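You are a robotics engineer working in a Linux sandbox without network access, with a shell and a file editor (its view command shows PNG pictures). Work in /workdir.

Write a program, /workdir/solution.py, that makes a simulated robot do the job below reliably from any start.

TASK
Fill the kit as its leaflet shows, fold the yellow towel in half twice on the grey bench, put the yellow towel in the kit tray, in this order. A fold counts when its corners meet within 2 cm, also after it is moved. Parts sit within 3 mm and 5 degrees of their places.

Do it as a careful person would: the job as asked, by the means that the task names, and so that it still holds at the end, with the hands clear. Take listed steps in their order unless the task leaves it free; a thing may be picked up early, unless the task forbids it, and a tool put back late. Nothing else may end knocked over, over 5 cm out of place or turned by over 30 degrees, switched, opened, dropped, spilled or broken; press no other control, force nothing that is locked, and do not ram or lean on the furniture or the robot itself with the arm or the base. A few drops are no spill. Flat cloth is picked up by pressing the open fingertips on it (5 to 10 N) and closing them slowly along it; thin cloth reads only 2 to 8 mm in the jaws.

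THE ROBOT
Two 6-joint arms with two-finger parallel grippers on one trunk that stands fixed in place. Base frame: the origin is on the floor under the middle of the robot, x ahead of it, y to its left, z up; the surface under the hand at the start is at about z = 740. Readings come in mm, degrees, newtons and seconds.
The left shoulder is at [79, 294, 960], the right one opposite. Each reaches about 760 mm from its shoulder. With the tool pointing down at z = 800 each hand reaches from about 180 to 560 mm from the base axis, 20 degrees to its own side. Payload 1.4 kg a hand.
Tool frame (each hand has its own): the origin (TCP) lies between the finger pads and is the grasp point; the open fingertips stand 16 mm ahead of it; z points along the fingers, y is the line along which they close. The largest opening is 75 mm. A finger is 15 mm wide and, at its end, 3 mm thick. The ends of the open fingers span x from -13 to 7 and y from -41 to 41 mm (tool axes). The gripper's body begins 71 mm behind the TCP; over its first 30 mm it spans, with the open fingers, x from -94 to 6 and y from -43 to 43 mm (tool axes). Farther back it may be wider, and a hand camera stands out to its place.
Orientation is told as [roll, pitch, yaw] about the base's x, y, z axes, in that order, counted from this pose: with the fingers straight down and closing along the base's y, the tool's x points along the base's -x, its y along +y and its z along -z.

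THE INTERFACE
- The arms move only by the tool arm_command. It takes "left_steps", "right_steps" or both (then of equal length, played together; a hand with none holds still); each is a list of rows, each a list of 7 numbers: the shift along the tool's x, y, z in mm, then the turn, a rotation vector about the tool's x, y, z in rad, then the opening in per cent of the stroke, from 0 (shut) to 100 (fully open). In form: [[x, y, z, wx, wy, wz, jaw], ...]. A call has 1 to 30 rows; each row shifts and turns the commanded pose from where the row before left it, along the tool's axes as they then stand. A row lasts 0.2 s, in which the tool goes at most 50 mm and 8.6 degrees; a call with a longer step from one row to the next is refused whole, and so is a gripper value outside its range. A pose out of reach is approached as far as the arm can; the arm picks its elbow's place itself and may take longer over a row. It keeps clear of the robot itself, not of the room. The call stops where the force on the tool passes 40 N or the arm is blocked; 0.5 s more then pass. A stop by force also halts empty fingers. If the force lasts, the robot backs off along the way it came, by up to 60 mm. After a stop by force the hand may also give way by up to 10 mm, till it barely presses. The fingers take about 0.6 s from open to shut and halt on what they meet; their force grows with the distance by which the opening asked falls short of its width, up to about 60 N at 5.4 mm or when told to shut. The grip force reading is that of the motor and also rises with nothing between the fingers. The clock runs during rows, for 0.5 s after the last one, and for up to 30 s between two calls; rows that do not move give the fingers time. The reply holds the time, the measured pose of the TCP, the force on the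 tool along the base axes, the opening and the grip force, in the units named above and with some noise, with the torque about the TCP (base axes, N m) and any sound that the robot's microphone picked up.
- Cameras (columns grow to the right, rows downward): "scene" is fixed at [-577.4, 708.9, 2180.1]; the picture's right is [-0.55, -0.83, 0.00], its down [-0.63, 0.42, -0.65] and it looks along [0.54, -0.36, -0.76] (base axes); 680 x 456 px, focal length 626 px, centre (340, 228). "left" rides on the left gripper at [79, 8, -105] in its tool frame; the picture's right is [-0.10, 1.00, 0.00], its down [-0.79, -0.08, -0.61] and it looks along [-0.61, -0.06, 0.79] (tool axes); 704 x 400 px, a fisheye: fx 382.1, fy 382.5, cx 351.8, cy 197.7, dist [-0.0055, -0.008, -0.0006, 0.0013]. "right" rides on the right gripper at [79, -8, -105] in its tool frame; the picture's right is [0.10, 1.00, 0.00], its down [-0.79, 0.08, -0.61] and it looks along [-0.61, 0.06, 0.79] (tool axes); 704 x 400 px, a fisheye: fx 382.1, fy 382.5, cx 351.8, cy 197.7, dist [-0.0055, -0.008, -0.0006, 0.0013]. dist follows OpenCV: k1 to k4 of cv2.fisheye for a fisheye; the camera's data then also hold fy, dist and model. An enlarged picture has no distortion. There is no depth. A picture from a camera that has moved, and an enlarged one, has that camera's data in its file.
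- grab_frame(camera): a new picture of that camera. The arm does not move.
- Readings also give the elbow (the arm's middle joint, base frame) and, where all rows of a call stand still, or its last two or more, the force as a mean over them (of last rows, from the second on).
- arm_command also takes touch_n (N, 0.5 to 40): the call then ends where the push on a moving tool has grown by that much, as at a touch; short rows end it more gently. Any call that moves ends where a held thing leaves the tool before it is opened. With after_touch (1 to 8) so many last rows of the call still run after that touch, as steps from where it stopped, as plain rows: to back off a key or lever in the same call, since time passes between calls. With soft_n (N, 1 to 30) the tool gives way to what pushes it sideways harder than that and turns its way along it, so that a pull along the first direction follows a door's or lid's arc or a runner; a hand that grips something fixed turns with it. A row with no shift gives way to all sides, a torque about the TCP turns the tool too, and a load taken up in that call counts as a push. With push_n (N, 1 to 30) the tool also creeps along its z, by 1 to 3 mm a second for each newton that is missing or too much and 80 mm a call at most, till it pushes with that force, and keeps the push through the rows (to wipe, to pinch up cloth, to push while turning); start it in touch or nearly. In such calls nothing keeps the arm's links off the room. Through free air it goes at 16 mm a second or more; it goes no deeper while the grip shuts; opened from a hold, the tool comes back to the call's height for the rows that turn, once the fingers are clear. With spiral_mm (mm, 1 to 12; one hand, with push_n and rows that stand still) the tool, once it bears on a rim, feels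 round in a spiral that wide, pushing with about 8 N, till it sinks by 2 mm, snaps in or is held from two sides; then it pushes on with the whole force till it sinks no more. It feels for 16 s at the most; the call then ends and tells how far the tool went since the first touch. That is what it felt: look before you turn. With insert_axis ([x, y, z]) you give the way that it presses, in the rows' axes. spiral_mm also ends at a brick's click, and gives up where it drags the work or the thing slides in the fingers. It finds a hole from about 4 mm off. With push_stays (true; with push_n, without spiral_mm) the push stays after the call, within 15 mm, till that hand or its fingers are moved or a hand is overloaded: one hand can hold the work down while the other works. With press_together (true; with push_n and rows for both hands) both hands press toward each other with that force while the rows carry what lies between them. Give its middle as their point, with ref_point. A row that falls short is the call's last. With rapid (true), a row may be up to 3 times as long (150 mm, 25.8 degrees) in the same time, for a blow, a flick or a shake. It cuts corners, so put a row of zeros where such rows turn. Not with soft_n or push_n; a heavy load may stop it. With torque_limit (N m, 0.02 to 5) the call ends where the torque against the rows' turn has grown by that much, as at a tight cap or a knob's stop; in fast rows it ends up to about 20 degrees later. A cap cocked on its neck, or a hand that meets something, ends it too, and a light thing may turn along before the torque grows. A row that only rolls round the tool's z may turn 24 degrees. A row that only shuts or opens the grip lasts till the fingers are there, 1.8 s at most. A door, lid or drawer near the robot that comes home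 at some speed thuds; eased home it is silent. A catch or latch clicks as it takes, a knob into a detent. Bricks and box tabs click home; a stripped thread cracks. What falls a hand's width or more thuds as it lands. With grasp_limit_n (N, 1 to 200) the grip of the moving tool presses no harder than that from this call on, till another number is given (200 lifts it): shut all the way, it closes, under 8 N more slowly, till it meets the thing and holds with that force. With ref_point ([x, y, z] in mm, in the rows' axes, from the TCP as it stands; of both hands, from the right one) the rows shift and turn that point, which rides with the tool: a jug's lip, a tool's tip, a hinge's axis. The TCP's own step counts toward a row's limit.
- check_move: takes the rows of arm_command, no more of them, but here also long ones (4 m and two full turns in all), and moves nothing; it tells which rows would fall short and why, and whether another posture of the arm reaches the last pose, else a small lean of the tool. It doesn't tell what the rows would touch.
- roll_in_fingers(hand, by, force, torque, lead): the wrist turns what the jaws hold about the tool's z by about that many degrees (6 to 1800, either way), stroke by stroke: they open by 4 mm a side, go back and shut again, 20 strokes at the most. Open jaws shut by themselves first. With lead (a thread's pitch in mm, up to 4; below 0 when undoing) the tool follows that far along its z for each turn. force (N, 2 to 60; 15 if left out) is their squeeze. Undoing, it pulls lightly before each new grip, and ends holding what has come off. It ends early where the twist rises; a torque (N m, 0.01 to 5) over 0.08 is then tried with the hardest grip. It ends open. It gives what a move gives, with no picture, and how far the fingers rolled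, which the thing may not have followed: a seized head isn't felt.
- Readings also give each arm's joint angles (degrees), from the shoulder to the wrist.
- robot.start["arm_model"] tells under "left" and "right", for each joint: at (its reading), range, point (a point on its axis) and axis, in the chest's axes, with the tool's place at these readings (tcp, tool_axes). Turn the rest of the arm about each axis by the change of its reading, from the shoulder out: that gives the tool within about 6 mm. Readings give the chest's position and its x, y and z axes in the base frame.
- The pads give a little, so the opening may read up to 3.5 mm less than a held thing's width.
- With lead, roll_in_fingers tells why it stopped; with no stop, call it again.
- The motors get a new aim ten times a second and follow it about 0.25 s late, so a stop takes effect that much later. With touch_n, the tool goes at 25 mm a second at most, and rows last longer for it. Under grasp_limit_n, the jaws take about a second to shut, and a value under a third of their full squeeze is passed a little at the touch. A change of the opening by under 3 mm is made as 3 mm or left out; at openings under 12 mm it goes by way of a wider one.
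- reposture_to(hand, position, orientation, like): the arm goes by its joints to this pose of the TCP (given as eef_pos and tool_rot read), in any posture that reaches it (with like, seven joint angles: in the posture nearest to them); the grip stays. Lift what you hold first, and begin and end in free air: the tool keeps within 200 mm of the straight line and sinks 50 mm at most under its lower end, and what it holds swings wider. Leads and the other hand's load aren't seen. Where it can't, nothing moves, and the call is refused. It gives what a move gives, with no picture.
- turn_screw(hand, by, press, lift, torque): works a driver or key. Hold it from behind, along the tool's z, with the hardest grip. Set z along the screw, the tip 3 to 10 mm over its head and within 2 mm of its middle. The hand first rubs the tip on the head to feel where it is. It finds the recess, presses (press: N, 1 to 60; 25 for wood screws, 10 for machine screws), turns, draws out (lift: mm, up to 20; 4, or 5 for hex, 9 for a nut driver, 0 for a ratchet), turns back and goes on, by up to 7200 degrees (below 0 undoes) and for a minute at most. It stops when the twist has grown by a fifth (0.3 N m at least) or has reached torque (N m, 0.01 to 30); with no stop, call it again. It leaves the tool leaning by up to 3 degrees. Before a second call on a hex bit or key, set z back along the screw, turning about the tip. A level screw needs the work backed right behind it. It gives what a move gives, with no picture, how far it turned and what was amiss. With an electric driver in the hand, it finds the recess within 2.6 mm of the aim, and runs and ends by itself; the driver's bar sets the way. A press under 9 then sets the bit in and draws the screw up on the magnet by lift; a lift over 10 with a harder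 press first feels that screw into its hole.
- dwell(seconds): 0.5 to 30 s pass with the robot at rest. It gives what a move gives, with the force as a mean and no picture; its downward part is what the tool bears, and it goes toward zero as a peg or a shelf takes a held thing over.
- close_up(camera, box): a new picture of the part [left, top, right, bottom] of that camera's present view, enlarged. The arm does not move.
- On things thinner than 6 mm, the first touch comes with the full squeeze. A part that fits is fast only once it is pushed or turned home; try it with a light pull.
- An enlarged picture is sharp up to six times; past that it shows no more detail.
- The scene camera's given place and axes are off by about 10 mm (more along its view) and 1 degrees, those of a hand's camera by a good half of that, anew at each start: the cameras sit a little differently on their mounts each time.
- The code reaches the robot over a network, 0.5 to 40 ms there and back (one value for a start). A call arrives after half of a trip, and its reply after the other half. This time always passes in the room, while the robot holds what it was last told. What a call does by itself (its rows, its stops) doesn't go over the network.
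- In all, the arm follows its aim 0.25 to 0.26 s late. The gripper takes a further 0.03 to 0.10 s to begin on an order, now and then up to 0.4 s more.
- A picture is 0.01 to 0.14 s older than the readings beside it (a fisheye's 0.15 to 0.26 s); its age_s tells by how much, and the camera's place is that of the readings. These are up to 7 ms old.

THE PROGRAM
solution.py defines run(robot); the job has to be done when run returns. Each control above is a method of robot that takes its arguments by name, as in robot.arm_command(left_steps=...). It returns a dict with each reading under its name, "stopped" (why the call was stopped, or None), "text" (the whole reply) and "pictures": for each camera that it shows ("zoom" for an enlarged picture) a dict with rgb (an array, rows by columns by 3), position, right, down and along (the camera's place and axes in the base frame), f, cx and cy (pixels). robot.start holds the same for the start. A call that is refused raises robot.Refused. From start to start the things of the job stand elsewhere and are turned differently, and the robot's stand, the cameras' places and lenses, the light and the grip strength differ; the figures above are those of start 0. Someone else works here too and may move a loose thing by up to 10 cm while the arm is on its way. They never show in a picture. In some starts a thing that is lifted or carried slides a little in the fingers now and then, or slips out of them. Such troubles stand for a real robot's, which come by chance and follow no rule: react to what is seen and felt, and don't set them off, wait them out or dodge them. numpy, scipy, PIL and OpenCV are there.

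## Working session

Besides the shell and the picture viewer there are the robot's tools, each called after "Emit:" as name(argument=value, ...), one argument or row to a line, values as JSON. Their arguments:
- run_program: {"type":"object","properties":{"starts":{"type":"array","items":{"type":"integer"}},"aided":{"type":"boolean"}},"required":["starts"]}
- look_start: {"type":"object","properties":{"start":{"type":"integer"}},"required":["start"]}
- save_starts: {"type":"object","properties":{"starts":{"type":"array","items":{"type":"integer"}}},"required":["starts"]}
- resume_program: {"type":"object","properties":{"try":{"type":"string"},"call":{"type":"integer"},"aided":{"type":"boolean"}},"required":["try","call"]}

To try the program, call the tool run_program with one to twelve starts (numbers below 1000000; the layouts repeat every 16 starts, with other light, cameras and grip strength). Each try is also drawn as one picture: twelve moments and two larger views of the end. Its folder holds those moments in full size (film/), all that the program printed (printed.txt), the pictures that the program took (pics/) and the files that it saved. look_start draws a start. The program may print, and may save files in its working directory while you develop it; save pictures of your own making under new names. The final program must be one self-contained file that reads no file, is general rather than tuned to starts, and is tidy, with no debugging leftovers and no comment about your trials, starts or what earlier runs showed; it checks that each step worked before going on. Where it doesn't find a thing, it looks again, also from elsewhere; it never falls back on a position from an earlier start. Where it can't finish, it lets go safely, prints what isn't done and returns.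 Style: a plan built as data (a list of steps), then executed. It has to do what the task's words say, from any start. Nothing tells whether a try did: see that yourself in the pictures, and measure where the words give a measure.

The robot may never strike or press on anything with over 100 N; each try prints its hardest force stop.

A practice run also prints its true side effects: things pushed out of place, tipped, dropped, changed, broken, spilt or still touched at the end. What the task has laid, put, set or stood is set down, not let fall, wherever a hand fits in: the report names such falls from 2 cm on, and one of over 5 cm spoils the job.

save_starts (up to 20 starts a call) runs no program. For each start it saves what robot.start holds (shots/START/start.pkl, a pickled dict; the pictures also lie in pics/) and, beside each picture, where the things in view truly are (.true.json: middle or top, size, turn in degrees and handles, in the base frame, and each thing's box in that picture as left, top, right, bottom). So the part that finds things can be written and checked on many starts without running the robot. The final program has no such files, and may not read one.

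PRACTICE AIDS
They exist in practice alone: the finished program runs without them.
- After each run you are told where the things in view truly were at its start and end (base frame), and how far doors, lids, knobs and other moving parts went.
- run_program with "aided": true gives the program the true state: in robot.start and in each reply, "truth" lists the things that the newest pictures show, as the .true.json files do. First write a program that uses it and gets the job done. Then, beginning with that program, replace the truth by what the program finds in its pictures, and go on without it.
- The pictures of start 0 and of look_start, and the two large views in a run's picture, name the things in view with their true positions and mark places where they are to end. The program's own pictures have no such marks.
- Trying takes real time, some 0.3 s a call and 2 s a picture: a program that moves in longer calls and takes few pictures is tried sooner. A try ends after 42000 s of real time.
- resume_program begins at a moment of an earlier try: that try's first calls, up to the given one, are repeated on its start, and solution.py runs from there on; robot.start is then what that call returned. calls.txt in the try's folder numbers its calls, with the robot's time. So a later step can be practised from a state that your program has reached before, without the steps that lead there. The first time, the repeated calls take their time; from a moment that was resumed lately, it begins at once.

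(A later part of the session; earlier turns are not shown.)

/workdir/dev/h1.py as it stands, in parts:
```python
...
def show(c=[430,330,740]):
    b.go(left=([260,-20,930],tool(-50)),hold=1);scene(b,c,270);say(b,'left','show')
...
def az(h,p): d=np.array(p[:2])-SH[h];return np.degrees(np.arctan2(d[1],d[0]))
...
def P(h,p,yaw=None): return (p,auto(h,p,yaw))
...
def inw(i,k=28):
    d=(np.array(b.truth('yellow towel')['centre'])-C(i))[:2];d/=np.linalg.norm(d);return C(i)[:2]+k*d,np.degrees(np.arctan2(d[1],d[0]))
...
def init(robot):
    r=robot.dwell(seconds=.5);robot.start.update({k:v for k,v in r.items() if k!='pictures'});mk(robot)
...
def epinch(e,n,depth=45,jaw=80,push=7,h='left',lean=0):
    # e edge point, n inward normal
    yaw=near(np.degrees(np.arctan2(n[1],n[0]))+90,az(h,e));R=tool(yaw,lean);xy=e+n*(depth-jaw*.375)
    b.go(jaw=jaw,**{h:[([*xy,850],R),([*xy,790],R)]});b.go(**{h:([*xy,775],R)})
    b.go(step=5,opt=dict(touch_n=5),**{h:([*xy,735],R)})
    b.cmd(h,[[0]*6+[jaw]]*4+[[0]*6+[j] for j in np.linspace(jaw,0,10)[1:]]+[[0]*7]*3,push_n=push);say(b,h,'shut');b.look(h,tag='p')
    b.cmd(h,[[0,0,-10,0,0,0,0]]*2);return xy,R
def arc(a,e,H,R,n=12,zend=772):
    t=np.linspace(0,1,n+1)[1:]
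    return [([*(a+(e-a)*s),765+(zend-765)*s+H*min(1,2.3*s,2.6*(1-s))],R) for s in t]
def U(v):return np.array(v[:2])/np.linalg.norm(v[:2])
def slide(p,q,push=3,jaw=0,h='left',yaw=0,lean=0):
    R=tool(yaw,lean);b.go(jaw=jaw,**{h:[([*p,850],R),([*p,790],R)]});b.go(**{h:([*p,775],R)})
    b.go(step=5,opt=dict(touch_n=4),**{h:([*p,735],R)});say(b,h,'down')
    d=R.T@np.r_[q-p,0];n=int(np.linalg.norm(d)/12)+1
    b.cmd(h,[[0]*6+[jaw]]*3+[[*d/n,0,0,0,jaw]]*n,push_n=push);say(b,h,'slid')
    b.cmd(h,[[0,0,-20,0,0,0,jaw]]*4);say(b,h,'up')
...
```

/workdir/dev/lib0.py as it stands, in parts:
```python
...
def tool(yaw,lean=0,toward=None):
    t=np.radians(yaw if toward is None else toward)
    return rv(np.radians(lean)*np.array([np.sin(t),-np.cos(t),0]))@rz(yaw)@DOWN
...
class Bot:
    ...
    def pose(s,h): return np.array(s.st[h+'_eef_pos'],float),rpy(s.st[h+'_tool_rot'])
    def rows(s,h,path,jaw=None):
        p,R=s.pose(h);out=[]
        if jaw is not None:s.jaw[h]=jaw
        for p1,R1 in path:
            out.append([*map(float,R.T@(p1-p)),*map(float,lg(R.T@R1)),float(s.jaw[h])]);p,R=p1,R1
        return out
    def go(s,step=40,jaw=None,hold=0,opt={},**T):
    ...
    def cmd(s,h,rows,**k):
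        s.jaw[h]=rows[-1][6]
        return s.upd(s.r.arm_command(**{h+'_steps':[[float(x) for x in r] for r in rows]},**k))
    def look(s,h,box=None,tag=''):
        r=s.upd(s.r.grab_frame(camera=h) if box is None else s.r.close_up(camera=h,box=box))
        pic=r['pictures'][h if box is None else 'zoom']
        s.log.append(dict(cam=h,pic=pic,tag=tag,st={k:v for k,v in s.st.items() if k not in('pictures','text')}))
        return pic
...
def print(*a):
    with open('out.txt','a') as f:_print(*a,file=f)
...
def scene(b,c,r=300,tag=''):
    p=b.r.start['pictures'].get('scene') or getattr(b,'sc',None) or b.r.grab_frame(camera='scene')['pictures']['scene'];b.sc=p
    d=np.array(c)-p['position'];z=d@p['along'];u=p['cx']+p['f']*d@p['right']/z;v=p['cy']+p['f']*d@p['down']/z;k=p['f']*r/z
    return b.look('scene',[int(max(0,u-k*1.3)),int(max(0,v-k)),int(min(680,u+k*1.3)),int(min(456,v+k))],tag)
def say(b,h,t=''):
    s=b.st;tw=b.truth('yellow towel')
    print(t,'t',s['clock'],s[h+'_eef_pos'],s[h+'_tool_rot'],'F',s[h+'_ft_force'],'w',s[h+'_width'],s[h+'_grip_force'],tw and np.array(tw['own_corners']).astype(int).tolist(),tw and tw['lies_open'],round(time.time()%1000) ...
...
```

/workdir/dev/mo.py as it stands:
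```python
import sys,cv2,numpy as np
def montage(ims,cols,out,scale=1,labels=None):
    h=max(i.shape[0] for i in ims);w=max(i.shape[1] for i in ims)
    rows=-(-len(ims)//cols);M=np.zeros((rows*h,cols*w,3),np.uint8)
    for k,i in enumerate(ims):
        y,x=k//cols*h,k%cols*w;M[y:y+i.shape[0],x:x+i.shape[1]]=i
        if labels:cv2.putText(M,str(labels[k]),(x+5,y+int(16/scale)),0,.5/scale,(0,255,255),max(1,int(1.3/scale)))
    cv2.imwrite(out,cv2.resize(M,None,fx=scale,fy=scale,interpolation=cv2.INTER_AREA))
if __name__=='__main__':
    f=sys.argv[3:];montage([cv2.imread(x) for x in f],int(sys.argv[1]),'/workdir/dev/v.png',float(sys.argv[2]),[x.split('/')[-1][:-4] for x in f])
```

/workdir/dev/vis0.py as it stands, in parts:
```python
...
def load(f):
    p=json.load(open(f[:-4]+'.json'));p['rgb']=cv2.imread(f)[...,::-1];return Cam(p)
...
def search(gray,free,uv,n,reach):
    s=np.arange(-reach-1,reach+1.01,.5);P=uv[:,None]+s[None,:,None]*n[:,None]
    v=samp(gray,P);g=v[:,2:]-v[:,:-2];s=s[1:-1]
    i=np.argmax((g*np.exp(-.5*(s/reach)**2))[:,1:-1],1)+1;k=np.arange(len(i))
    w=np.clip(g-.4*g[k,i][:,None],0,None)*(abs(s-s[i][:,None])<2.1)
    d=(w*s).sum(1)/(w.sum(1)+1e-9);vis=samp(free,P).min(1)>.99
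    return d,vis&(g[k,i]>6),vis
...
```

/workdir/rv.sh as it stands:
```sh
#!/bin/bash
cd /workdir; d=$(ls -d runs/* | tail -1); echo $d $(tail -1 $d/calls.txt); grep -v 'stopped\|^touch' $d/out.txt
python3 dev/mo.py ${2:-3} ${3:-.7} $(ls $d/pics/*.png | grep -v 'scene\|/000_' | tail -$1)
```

View /workdir/dev/v.png

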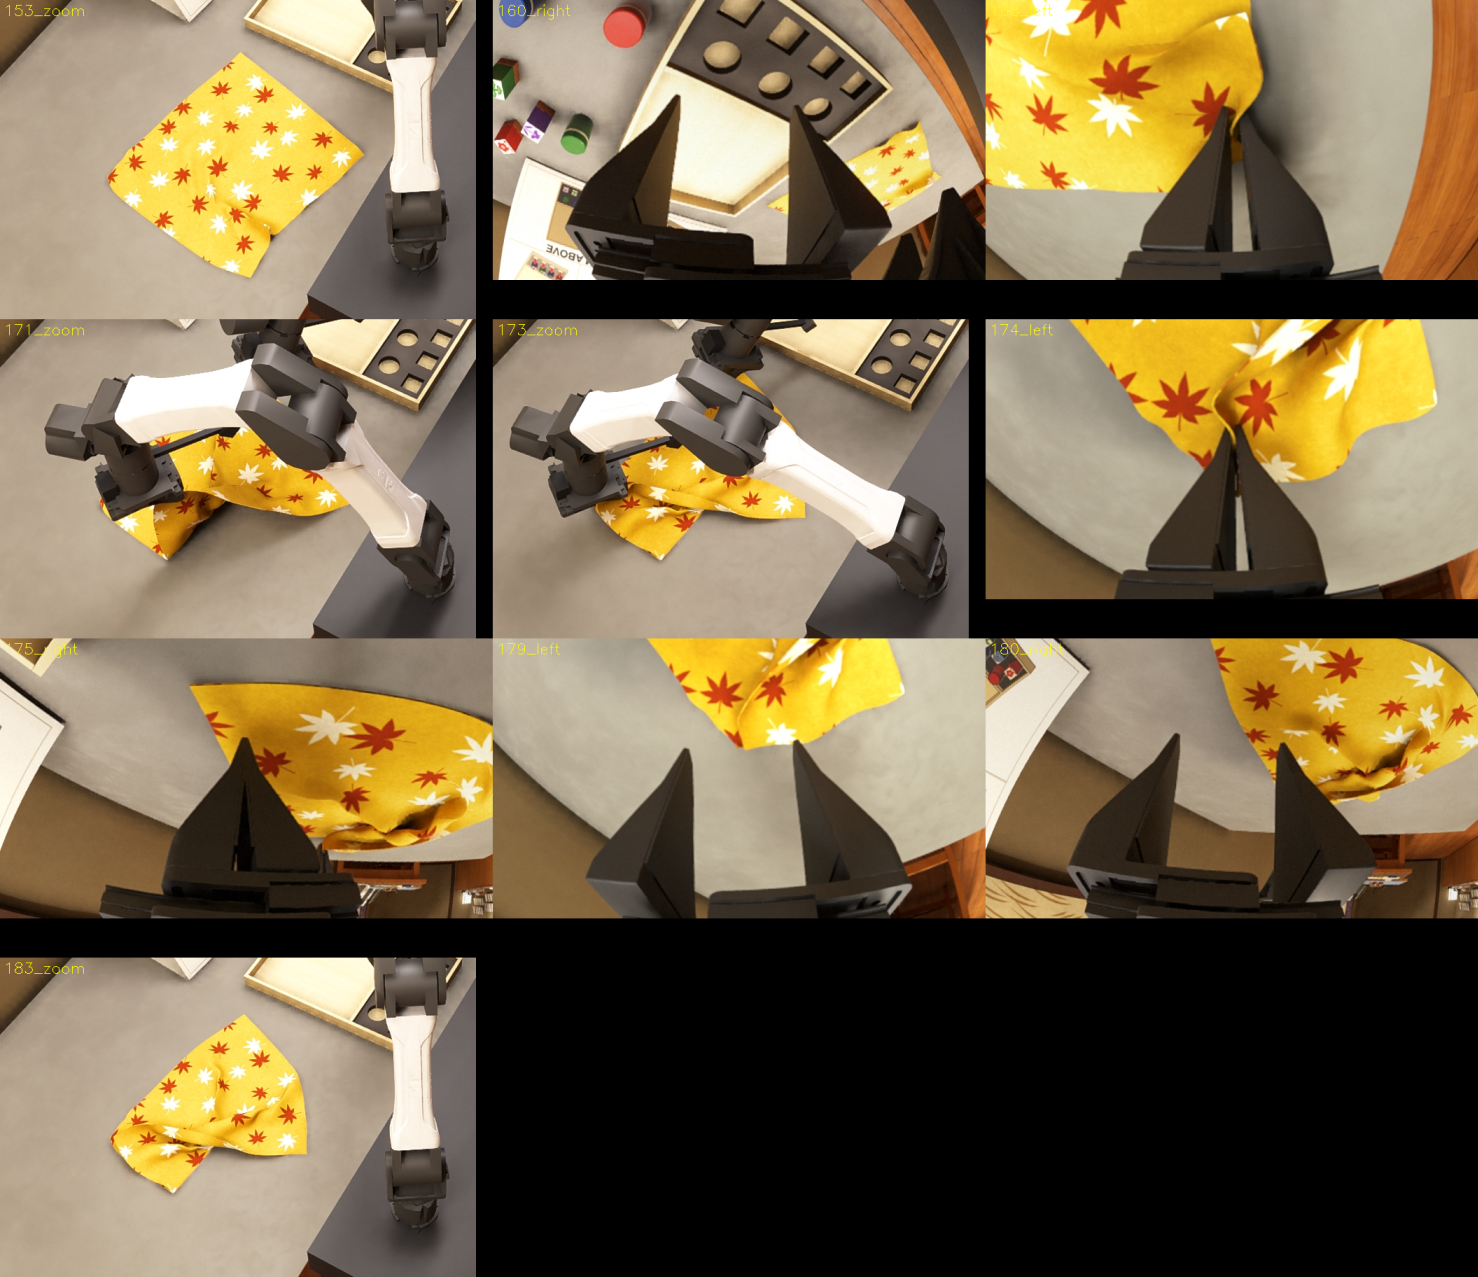

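```bash
cd /workdir/dev; cat > e4.py <<'E'
def run(robot):
    init(robot);c=[400,280,740]
    p,a=inw(2);slide(p,p+[75,65],2);b.go(left=P('left',[230,620,900]));scene(b,c,250)
    n=U(C(0)+C(3)-C(1)-C(2));t=U(C(2)-C(1));A={}
    A['right']=epinch(C(1)[:2]+t*30,n,40,80,h='right',lean=32)
    A['left']=epinch(C(2)[:2]-t*30,n,40,80,h='left')
    G={'right':C(0)[:2]+t*30-n*35,'left':C(3)[:2]-t*30-n*35}
    W={h:[P(h,p,62) for p,_ in arc(A[h][0],G[h],125,None)] for h in A}
    b.go(step=25,**{h:w[:6] for h,w in W.items()});scene(b,c,250);say(b,'left','half');b.go(step=25,hold=2,**{h:w[6:] for h,w in W.items()});scene(b,c,250);say(b,'left','over');say(b,'right')
    b.look('left');b.look('right')
    for h in A:b.jaw[h]=70.
    b.go(hold=2,**{h:b.pose(h) for h in A});say(b,'left','open');b.go(**{h:(b.pose(h)[0]+[-10,-15,80],None) for h in A});b.look('left');b.look('right')
    b.go(right=([300,-400,900],tool(0)));show(c)
E
cat lib0.py h1.py e4.py > ../solution.py
```

```text
(no output)
```

Emit:
resume_program(
  try="runs/010_start12",
  call=110,
  aided=true,
)

```text
start 12: the program ran to its end; ended at 223 s after 34 calls; force stops 0; side effects: none; picture: runs/015_start12/film.png
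truly, at the start (base frame, mm): red plum stamp middle [544.0, -384.0, 760.0], turned -145.0 degrees; blue wave stamp middle [236.0, -366.0, 760.0], turned -152.0 degrees; green pine stamp middle [437.0, -390.0, 760.0], turned 10.0 degrees; purple iris stamp middle [486.0, -334.0, 760.0], turned -20.0 degrees; red ink jar middle [313.0, -261.0, 760.0], turned 162.0 degrees; blue ink jar middle [334.0, -370.0, 760.0], turned -70.0 degrees; green ink jar middle [480.0, -277.0, 760.0], turned 2.0 degrees; yellow towel middle [368.0, 324.0, 759.0], its own corners [[394.0, 341.0, 741.0], [380.0, 239.0, 746.0], [397.0, 271.0, 793.0], [275.0, 432.0, 741.0]], 26% lying open; grey bench top [535.0, 80.0, 740.0], turned 90.0 degrees; kit tray top [449.0, -105.0, 745.0], turned 90.0 degrees; kit tray middle [395.0, -105.0, 753.0], turned -90.0 degrees
truly, at the end (base frame, mm): red plum stamp middle [544.0, -384.0, 760.0], turned -145.0 degrees; blue wave stamp middle [236.0, -366.0, 760.0], turned -152.0 degrees; green pine stamp middle [437.0, -390.0, 760.0], turned 10.0 degrees; purple iris stamp middle [486.0, -334.0, 760.0], turned -20.0 degrees; red ink jar middle [313.0, -261.0, 760.0], turned 162.0 degrees; blue ink jar middle [334.0, -370.0, 760.0], turned -70.0 degrees; green ink jar middle [480.0, -277.0, 760.0], turned 2.0 degrees; yellow towel middle [430.0, 291.0, 746.0], its own corners [[481.0, 83.0, 743.0], [251.0, 286.0, 741.0], [531.0, 411.0, 758.0], [556.0, 397.0, 751.0]], 63% lying open; grey bench top [535.0, 80.0, 740.0], turned 90.0 degrees; kit tray top [449.0, -105.0, 745.0], turned 90.0 degrees; kit tray middle [395.0, -105.0, 753.0], turned -90.0 degrees
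```

```bash
/workdir/rv.sh 10 4 .55
```

```text
runs/015_start12 144 223.2 s close_up
down t 183.0 [249.7, 395.2, 757.7] [0.0, 0.0, 0.1] F [0.8, 0.3, 2.1] w 0.0 40.4 [[523, 77, 745], [230, 108, 741], [232, 416, 741], [534, 396, 751]] 0.96 680
slid t 185.9 [317.1, 456.2, 757.9] [-0.4, 1.0, 0.2] F [-1.4, -0.3, 1.4] w 0.0 40.0 [[500, 77, 744], [205, 168, 741], [300, 474, 750], [548, 395, 751]] 0.9 686
up t 187.2 [322.1, 459.2, 831.4] [-0.3, 0.3, -0.1] F [0.5, 0.6, -0.5] w 0.0 39.9 [[500, 77, 744], [205, 168, 741], [303, 481, 744], [548, 395, 751]] 0.9 689
shut t 195.8 [225.9, 188.9, 818.5] [0.4, -32.1, 70.5] F [-0.1, -1.0, 0.0] w 60.0 0.1 [[500, 77, 744], [205, 168, 741], [303, 481, 744], [548, 395, 751]] 0.9 695
shut t 206.5 [309.9, 446.3, 755.9] [-1.5, 0.4, 72.0] F [-0.1, -0.9, 7.4] w 2.6 51.3 [[492, 82, 744], [198, 182, 741], [319, 472, 741], [551, 395, 750]] 0.89 713
half t 210.5 [405.6, 411.8, 894.1] [0.2, -0.3, 62.2] F [0.5, 0.4, -0.5] w 2.6 51.8 [[481, 83, 743], [231, 268, 741], [418, 440, 879], [553, 396, 751]] 0.68 724
over t 213.7 [507.2, 380.2, 773.5] [-3.0, -2.9, 62.0] F [-1.0, 1.1, 0.0] w 2.6 51.7 [[481, 83, 743], [252, 287, 741], [520, 408, 761], [555, 396, 751]] 0.63 732
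 t 213.7 [468.9, 123.7, 775.9] [-9.0, -28.2, 64.3] F [0.2, -0.5, -0.2] w 0.0 39.8 [[481, 83, 743], [252, 287, 741], [520, 408, 761], [555, 396, 751]] 0.63 732
open t 215.2 [506.8, 379.9, 772.5] [-2.9, -2.7, 61.9] F [-0.8, -1.1, -0.1] w 52.2 0.1 [[481, 83, 743], [251, 286, 741], [531, 411, 758], [556, 397, 751]] 0.63 737
show t 223.2 [260.4, -19.1, 932.6] [0.5, -0.3, -49.4] F [-1.5, 1.6, -0.2] w 52.2 0.0 [[481, 83, 743], [251, 286, 741], [531, 411, 758], [556, 397, 751]] 0.63 743
```

View /workdir/dev/v.png

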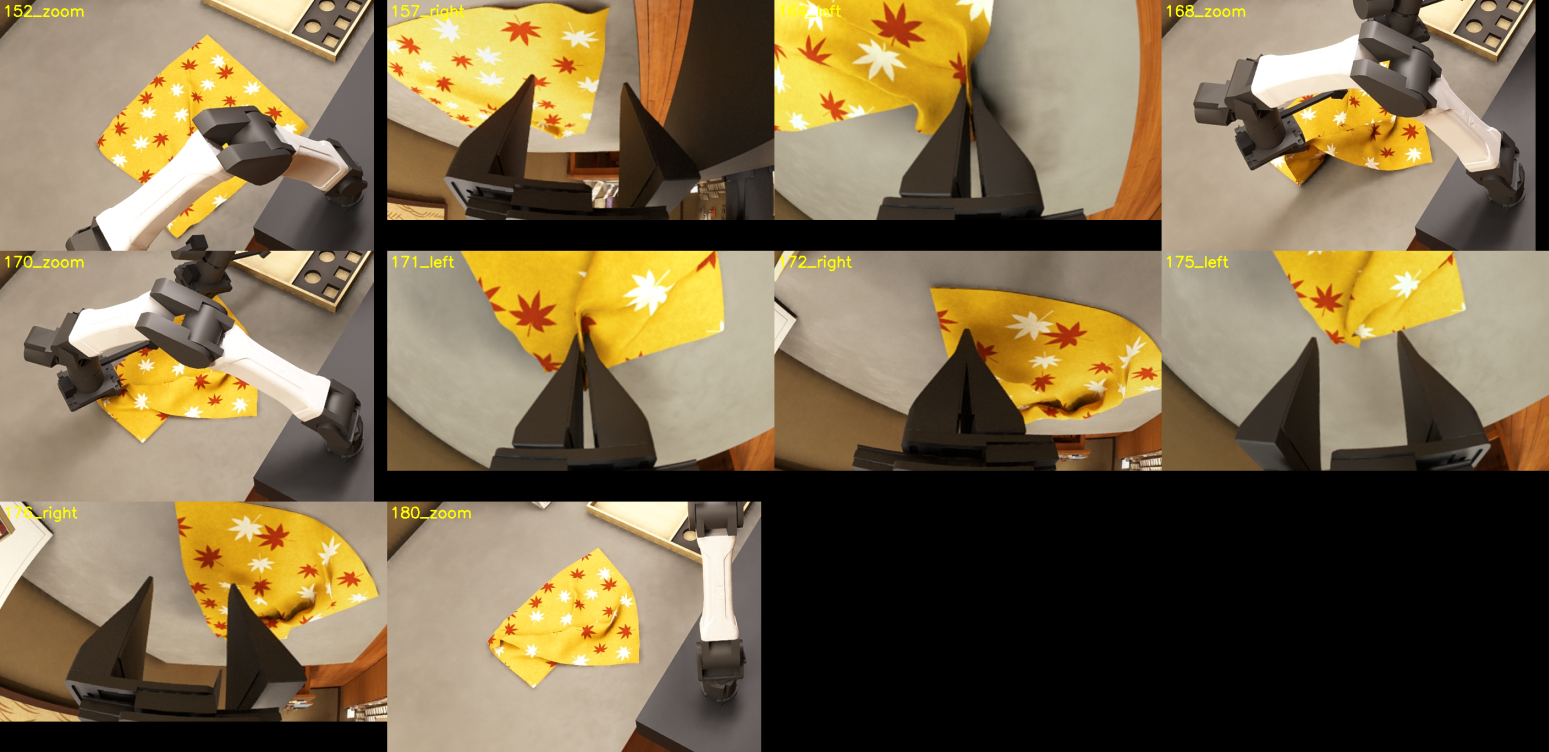

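```bash
cd /workdir/dev; cat > e4.py <<'E'
def run(robot):
    init(robot);c=[400,280,740];h='left'
    p,a=inw(1,0);n=np.array([np.cos(np.radians(a)),np.sin(np.radians(a))])
    xy,R=epinch(p,n,55,90)
    g=C(0)[:2];W=[P(h,p,62) for p,_ in arc(xy,g+40*U(xy-g),110,None)]
    b.go(step=25,left=W[:6]);scene(b,c,250);b.go(step=25,left=W[6:]);say(b,h,'over')
    b.cmd(h,[[0]*6+[70]]*2+[[0,0,-20,0,0,0,70]]*4);show(c)
    b.go(left=P(h,[400,650,900]));b.go(right=([400,-100,880],tool(40,20)));out=[]
    h='right'
    for lean in(15,30,45):
      for y in(100,200,300):
        for x in(220,250,280,310,340):
          for dy in(0,-20,20):
            p=np.array([x,y,757.]);R=tool(az(h,p)+dy,lean)
            r=robot.check_move(right_steps=b.rows(h,[(p+[60,0,60],R),(p,R)]));out.append((p,R,lean,dy,r['text']))
    pickle.dump(out,open('cm.pkl','wb'))
E
cat lib0.py h1.py e4.py > ../solution.py
```

```text
(no output)
```

Emit:
resume_program(
  try="runs/015_start12",
  call=144,
  aided=true,
)

```text
start 12: the program ran to its end; ended at 257 s after 151 calls; force stops 0; side effects: none; picture: runs/016_start12/film.png
truly, at the start (base frame, mm): red plum stamp middle [544.0, -384.0, 760.0], turned -145.0 degrees; blue wave stamp middle [236.0, -366.0, 760.0], turned -152.0 degrees; green pine stamp middle [437.0, -390.0, 760.0], turned 10.0 degrees; purple iris stamp middle [486.0, -334.0, 760.0], turned -20.0 degrees; red ink jar middle [313.0, -261.0, 760.0], turned 162.0 degrees; blue ink jar middle [334.0, -370.0, 760.0], turned -70.0 degrees; green ink jar middle [480.0, -277.0, 760.0], turned 2.0 degrees; yellow towel middle [368.0, 324.0, 759.0], its own corners [[394.0, 341.0, 741.0], [380.0, 239.0, 746.0], [397.0, 271.0, 793.0], [275.0, 432.0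, 741.0]], 26% lying open; grey bench top [535.0, 80.0, 740.0], turned 90.0 degrees; kit tray top [449.0, -105.0, 745.0], turned 90.0 degrees; kit tray middle [395.0, -105.0, 753.0], turned -90.0 degrees
truly, at the end (base frame, mm): red plum stamp middle [544.0, -384.0, 760.0], turned -145.0 degrees; blue wave stamp middle [236.0, -366.0, 760.0], turned -152.0 degrees; green pine stamp middle [437.0, -390.0, 760.0], turned 10.0 degrees; purple iris stamp middle [486.0, -334.0, 760.0], turned -20.0 degrees; red ink jar middle [313.0, -261.0, 760.0], turned 162.0 degrees; blue ink jar middle [334.0, -370.0, 760.0], turned -70.0 degrees; green ink jar middle [480.0, -277.0, 760.0], turned 2.0 degrees; yellow towel middle [423.0, 247.0, 748.0], its own corners [[462.0, 85.0, 744.0], [465.0, 124.0, 743.0], [266.0, 316.0, 742.0], [538.0, 391.0, 751.0]], 57% lying open; grey bench top [535.0, 80.0, 740.0], turned 90.0 degrees; kit tray top [449.0, -105.0, 745.0], turned 90.0 degrees; kit tray middle [395.0, -105.0, 753.0], turned -90.0 degrees; kit leaflet middle [728.0, -167.0, 873.0], turned -96.0 degrees
```

```bash
/workdir/rv.sh 3; cd /workdir; python3 -c "
import pickle,re,collections
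o=pickle.load(open('runs/016_start12/cm.pkl','rb'))
K={}
def k(t):
    m=re.search(r'\(row \d: ([^;]*)',t);t=m.group(1) if m else t
    return K.setdefault(t,chr(97+len(K)))
for i in range(0,len(o),15):print(o[i][2],o[i][0][1],' '.join(''.join(k(x[4]) for x in o[j:j+3]) for j in range(i,i+15,3)))
print(K);print(o[60][4])"
```

```text
runs/016_start12 295 257.0 s check_move
shut t 234.3 [284.1, 287.7, 755.7] [2.4, 0.7, -88.6] F [-0.2, -0.3, 8.2] w 2.4 51.9 [[479, 84, 742], [286, 285, 741], [529, 419, 756], [556, 396, 751]] 0.63 855
over t 243.9 [446.8, 114.2, 772.5] [0.2, 0.1, 61.9] F [-2.4, 1.2, 0.4] w 2.4 52.2 [[462, 84, 743], [449, 121, 757], [266, 317, 742], [538, 391, 751]] 0.57 888
show t 249.7 [260.6, -18.3, 933.5] [0.4, -0.6, -49.7] F [1.0, -1.5, 0.2] w 53.0 0.0 [[462, 85, 744], [465, 124, 743], [266, 316, 742], [538, 391, 751]] 0.57 897
15 100.0 aaa bab bbb bbb bbb
15 200.0 aaa ccc ccc ccc ccc
15 300.0 ccc ccc ccc ccc ccc
30 100.0 aaa bab bbb bbb bbb
30 200.0 aaa bab bbb bbb bbd
30 300.0 ddd ddd ddd ddc ddc
45 100.0 aaa bab bbb bbb bbb
45 200.0 aaa bab bbb bbb bbb
45 300.0 aaa bab bbd ddd ddd
{"the arm would meet the robot's body": 'a', 'every row is in reach': 'b', "the arm can't take that pose from this posture": 'c', 'the arm is stretched': 'd'}
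right hand would fall short: row 2 (row 2: the arm would meet the robot's body; short by 21.0 mm and 0.0 degrees; no clear posture reaches the last pose from here; it does with the tool turned by [4.0, 12.0, 7.0] degrees about the base axes)
```

View /workdir/dev/v.png

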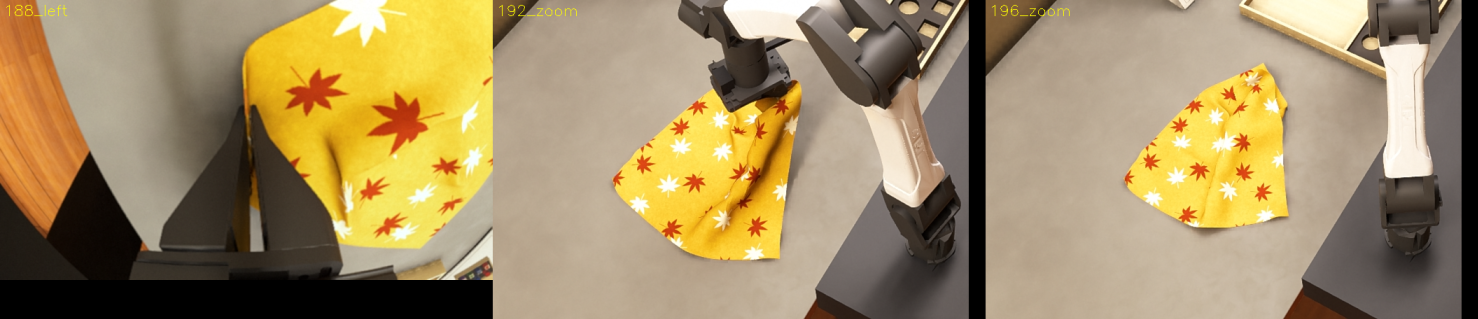

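```bash
cd /workdir/dev; cat > e4.py <<'E'
def run(robot):
    init(robot);c=[430,280,740]
    p=(C(3)*.75+C(0)*.25)[:2]-[20,0];slide(p,p+[95,0],2,lean=33,jaw=100);b.go(left=P('left',[230,620,900]));scene(b,c,250)
    n=U(C(0)+C(3)-C(1)-C(2));t=U(C(2)-C(1));A={}
    A['right']=epinch(C(1)[:2]+t*30,n,40,80,h='right',lean=25)
    A['left']=epinch(C(2)[:2]-t*30,n,40,80,h='left')
    n=U(C(0)+C(3)-C(1)-C(2));t=U(C(3)-C(0))
    G={'right':C(0)[:2]+t*30-n*30,'left':C(3)[:2]-t*30-n*30}
    W={h:[P(h,p,70) for p,_ in arc(A[h][0],G[h],125,None)] for h in A}
    b.go(step=25,**{h:w[:6] for h,w in W.items()});scene(b,c,250);say(b,'left','half');b.go(step=25,hold=2,**{h:w[6:] for h,w in W.items()});scene(b,c,250);say(b,'left','over');say(b,'right')
    b.look('left');b.look('right')
    for h in A:b.jaw[h]=70.
    b.go(hold=2,**{h:b.pose(h) for h in A});say(b,'left','open');b.go(**{h:(b.pose(h)[0]+[-10,-15,80],None) for h in A});b.look('left');b.look('right')
    b.go(right=([300,-400,900],tool(0)));show(c)
E
cat lib0.py h1.py e4.py > ../solution.py
```

```text
(no output)
```

Emit:
resume_program(
  try="runs/010_start12",
  call=110,
  aided=true,
)

```text
start 12: the program ran to its end; ended at 227 s after 34 calls; force stops 0; side effects: none; picture: runs/017_start12/film.png
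truly, at the start (base frame, mm): red plum stamp middle [544.0, -384.0, 760.0], turned -145.0 degrees; blue wave stamp middle [236.0, -366.0, 760.0], turned -152.0 degrees; green pine stamp middle [437.0, -390.0, 760.0], turned 10.0 degrees; purple iris stamp middle [486.0, -334.0, 760.0], turned -20.0 degrees; red ink jar middle [313.0, -261.0, 760.0], turned 162.0 degrees; blue ink jar middle [334.0, -370.0, 760.0], turned -70.0 degrees; green ink jar middle [480.0, -277.0, 760.0], turned 2.0 degrees; yellow towel middle [368.0, 324.0, 759.0], its own corners [[394.0, 341.0, 741.0], [380.0, 239.0, 746.0], [397.0, 271.0, 793.0], [275.0, 432.0, 741.0]], 26% lying open; grey bench top [535.0, 80.0, 740.0], turned 90.0 degrees; kit tray top [449.0, -105.0, 745.0], turned 90.0 degrees; kit tray middle [395.0, -105.0, 753.0], turned -90.0 degrees
truly, at the end (base frame, mm): red plum stamp middle [544.0, -384.0, 760.0], turned -145.0 degrees; blue wave stamp middle [236.0, -366.0, 760.0], turned -152.0 degrees; green pine stamp middle [437.0, -390.0, 760.0], turned 10.0 degrees; purple iris stamp middle [486.0, -334.0, 760.0], turned -20.0 degrees; red ink jar middle [313.0, -261.0, 760.0], turned 162.0 degrees; blue ink jar middle [334.0, -370.0, 760.0], turned -70.0 degrees; green ink jar middle [480.0, -277.0, 760.0], turned 2.0 degrees; yellow towel middle [533.0, 261.0, 744.0], its own corners [[585.0, 86.0, 744.0], [544.0, 101.0, 745.0], [557.0, 422.0, 745.0], [613.0, 405.0, 751.0]], 47% lying open; grey bench top [535.0, 80.0, 740.0], turned 90.0 degrees; kit tray top [449.0, -105.0, 745.0], turned 90.0 degrees; kit tray middle [395.0, -105.0, 753.0], turned -90.0 degrees
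```

```bash
/workdir/rv.sh 10 4 .55
```

```text
runs/017_start12 144 227.3 s close_up
down t 183.1 [514.7, 315.3, 757.2] [0.0, -33.9, -0.3] F [1.1, -0.1, 0.4] w 74.5 0.1 [[523, 77, 745], [230, 108, 741], [234, 418, 743], [538, 398, 751]] 0.97 946
slid t 185.8 [610.1, 317.1, 757.3] [-0.2, -33.7, 0.0] F [-3.0, -0.4, 0.3] w 74.5 0.0 [[596, 79, 745], [290, 126, 741], [334, 444, 743], [635, 401, 750]] 0.99 953
up t 187.1 [566.6, 316.3, 816.5] [-0.3, -33.2, 0.1] F [2.7, 0.0, -0.7] w 74.5 0.2 [[596, 79, 745], [290, 126, 741], [334, 444, 743], [634, 400, 751]] 0.99 955
shut t 200.5 [312.1, 174.0, 764.5] [-1.2, -27.3, 82.5] F [-1.2, -2.4, 8.6] w 2.4 49.5 [[574, 73, 745], [307, 147, 741], [336, 452, 743], [635, 392, 751]] 0.95 970
shut t 209.9 [348.9, 418.9, 755.2] [-1.6, 0.4, 81.8] F [0.0, -0.5, 8.2] w 2.6 48.6 [[574, 84, 745], [303, 142, 742], [355, 448, 746], [616, 403, 751]] 0.9 998
half t 213.7 [457.8, 398.5, 893.9] [0.1, 0.2, 70.2] F [-2.9, -0.2, -1.4] w 2.6 48.9 [[574, 85, 746], [410, 120, 869], [468, 429, 883], [613, 405, 751]] 0.55 10
over t 217.1 [578.5, 383.1, 772.1] [-14.3, -8.4, 70.8] F [-0.5, -0.7, 0.5] w 2.6 48.8 [[587, 86, 744], [545, 106, 752], [590, 414, 766], [613, 405, 751]] 0.47 20
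 t 217.1 [551.7, 122.8, 780.8] [-23.2, -35.1, 77.7] F [-0.5, 0.9, 0.9] w 2.4 50.1 [[587, 86, 744], [545, 106, 752], [590, 414, 766], [613, 405, 751]] 0.47 20
open t 218.7 [579.0, 383.2, 772.5] [-14.4, -8.5, 70.8] F [-0.2, -0.4, 1.1] w 52.4 0.2 [[585, 86, 744], [544, 101, 745], [565, 422, 766], [613, 405, 751]] 0.47 26
show t 227.3 [261.6, -20.9, 932.4] [0.5, -0.4, -49.5] F [0.9, -0.7, -0.3] w 52.4 0.1 [[585, 86, 744], [544, 101, 745], [557, 422, 745], [613, 405, 751]] 0.47 35
```

View /workdir/dev/v.png

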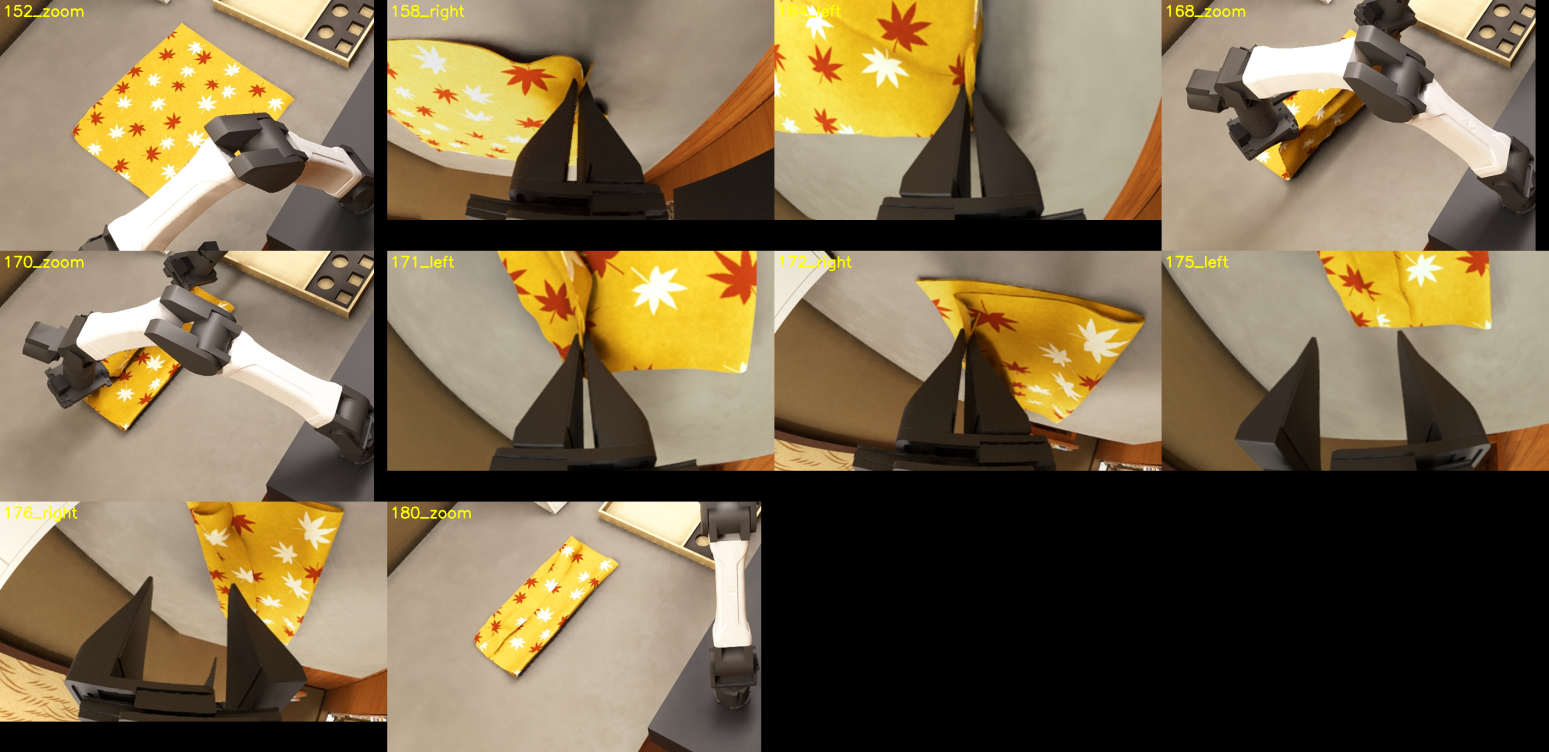

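```bash
cd /workdir/dev; tail -12 ../runs/017_start12/calls.txt | tr '\n' ';'; cat > e4.py <<'E'
def run(robot):
    init(robot);c=[480,260,740];A=['left','right']
    t=U(C(3)-C(0));n=np.array([t[1],-t[0],0])
    for h in A:b.jaw[h]=0.
    b.go(**{h:(b.pose(h)[0]*[1,1,0]+[0,0,763 if h=='left' else 770]-8*n,None) for h in A});say(b,'left','low')
    for h in A:b.jaw[h]=22.
    b.go(hold=3,**{h:b.pose(h) for h in A});say(b,'left','open');b.look('left');b.look('right')
    b.go(step=6,**{h:(b.pose(h)[0]+25*n,None) for h in A});say(b,'left','wipe');b.look('left');b.look('right')
    b.go(step=6,**{h:P(h,b.pose(h)[0]+25*n+[0,0,8],70) for h in A});say(b,'left','wipe');b.look('left');b.look('right')
    b.go(**{h:(b.pose(h)[0]+[-10,-15,80],None) for h in A})
    b.go(right=([300,-400,900],tool(0)));show(c)
E
cat lib0.py h1.py e4.py > ../solution.py
```

```text
133 213.8 s close_up;134 217.1 s arm_command;135 217.1 s close_up;136 217.1 s grab_frame;137 217.1 s grab_frame;138 218.7 s arm_command;139 219.8 s arm_command;140 219.8 s grab_frame;141 219.8 s grab_frame;142 223.3 s arm_command;143 227.3 s arm_command;144 227.3 s close_up;
```

Emit:
resume_program(
  try="runs/017_start12",
  call=135,
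  aided=true,
)

```text
start 12: the program ran to its end; ended at 232 s after 16 calls; force stops 0; side effects: none; picture: runs/018_start12/film.png
truly, at the start (base frame, mm): red plum stamp middle [544.0, -384.0, 760.0], turned -145.0 degrees; blue wave stamp middle [236.0, -366.0, 760.0], turned -152.0 degrees; green pine stamp middle [437.0, -390.0, 760.0], turned 10.0 degrees; purple iris stamp middle [486.0, -334.0, 760.0], turned -20.0 degrees; red ink jar middle [313.0, -261.0, 760.0], turned 162.0 degrees; blue ink jar middle [334.0, -370.0, 760.0], turned -70.0 degrees; green ink jar middle [480.0, -277.0, 760.0], turned 2.0 degrees; yellow towel middle [368.0, 324.0, 759.0], its own corners [[394.0, 341.0, 741.0], [380.0, 239.0, 746.0], [397.0, 271.0, 793.0], [275.0, 432.0, 741.0]], 26% lying open; grey bench top [535.0, 80.0, 740.0], turned 90.0 degrees; kit tray top [449.0, -105.0, 745.0], turned 90.0 degrees; kit tray middle [395.0, -105.0, 753.0], turned -90.0 degrees
truly, at the end (base frame, mm): red plum stamp middle [544.0, -384.0, 760.0], turned -145.0 degrees; blue wave stamp middle [236.0, -366.0, 760.0], turned -152.0 degrees; green pine stamp middle [437.0, -390.0, 760.0], turned 10.0 degrees; purple iris stamp middle [486.0, -334.0, 760.0], turned -20.0 degrees; red ink jar middle [313.0, -261.0, 760.0], turned 162.0 degrees; blue ink jar middle [334.0, -370.0, 760.0], turned -70.0 degrees; green ink jar middle [480.0, -277.0, 760.0], turned 2.0 degrees; yellow towel middle [561.0, 251.0, 745.0], its own corners [[640.0, 87.0, 745.0], [589.0, 98.0, 745.0], [630.0, 413.0, 760.0], [615.0, 414.0, 745.0]], 47% lying open; grey bench top [535.0, 80.0, 740.0], turned 90.0 degrees; kit tray top [449.0, -105.0, 745.0], turned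 90.0 degrees; kit tray middle [395.0, -105.0, 753.0], turned -90.0 degrees
```

```bash
/workdir/rv.sh 7 4 .55
```

```text
runs/018_start12 151 232.3 s close_up
low t 218.8 [574.8, 382.9, 761.2] [-14.8, -8.7, 71.0] F [2.6, 0.5, 0.5] w 2.6 48.7 [[590, 83, 748], [548, 109, 746], [586, 413, 755], [607, 407, 752]] 0.45 147
open t 220.3 [574.2, 383.1, 760.6] [-14.9, -8.7, 71.0] F [0.6, -0.3, 0.7] w 16.5 0.1 [[591, 81, 745], [541, 107, 744], [574, 416, 775], [605, 408, 752]] 0.46 150
wipe t 221.9 [598.7, 381.9, 763.7] [-15.1, -8.6, 70.9] F [-1.7, 0.0, 1.0] w 16.5 0.1 [[611, 81, 744], [560, 104, 744], [604, 413, 772], [609, 408, 751]] 0.47 156
wipe t 223.4 [621.8, 381.4, 764.8] [-22.3, -11.8, 72.2] F [0.7, -0.3, -0.3] w 16.5 0.0 [[641, 87, 744], [588, 103, 744], [632, 413, 756], [616, 414, 742]] 0.47 161
show t 232.2 [262.7, -22.7, 929.1] [0.6, -0.3, -49.6] F [-0.3, 0.8, -0.4] w 16.5 0.1 [[640, 87, 745], [589, 98, 745], [630, 413, 760], [615, 414, 745]] 0.47 170
```

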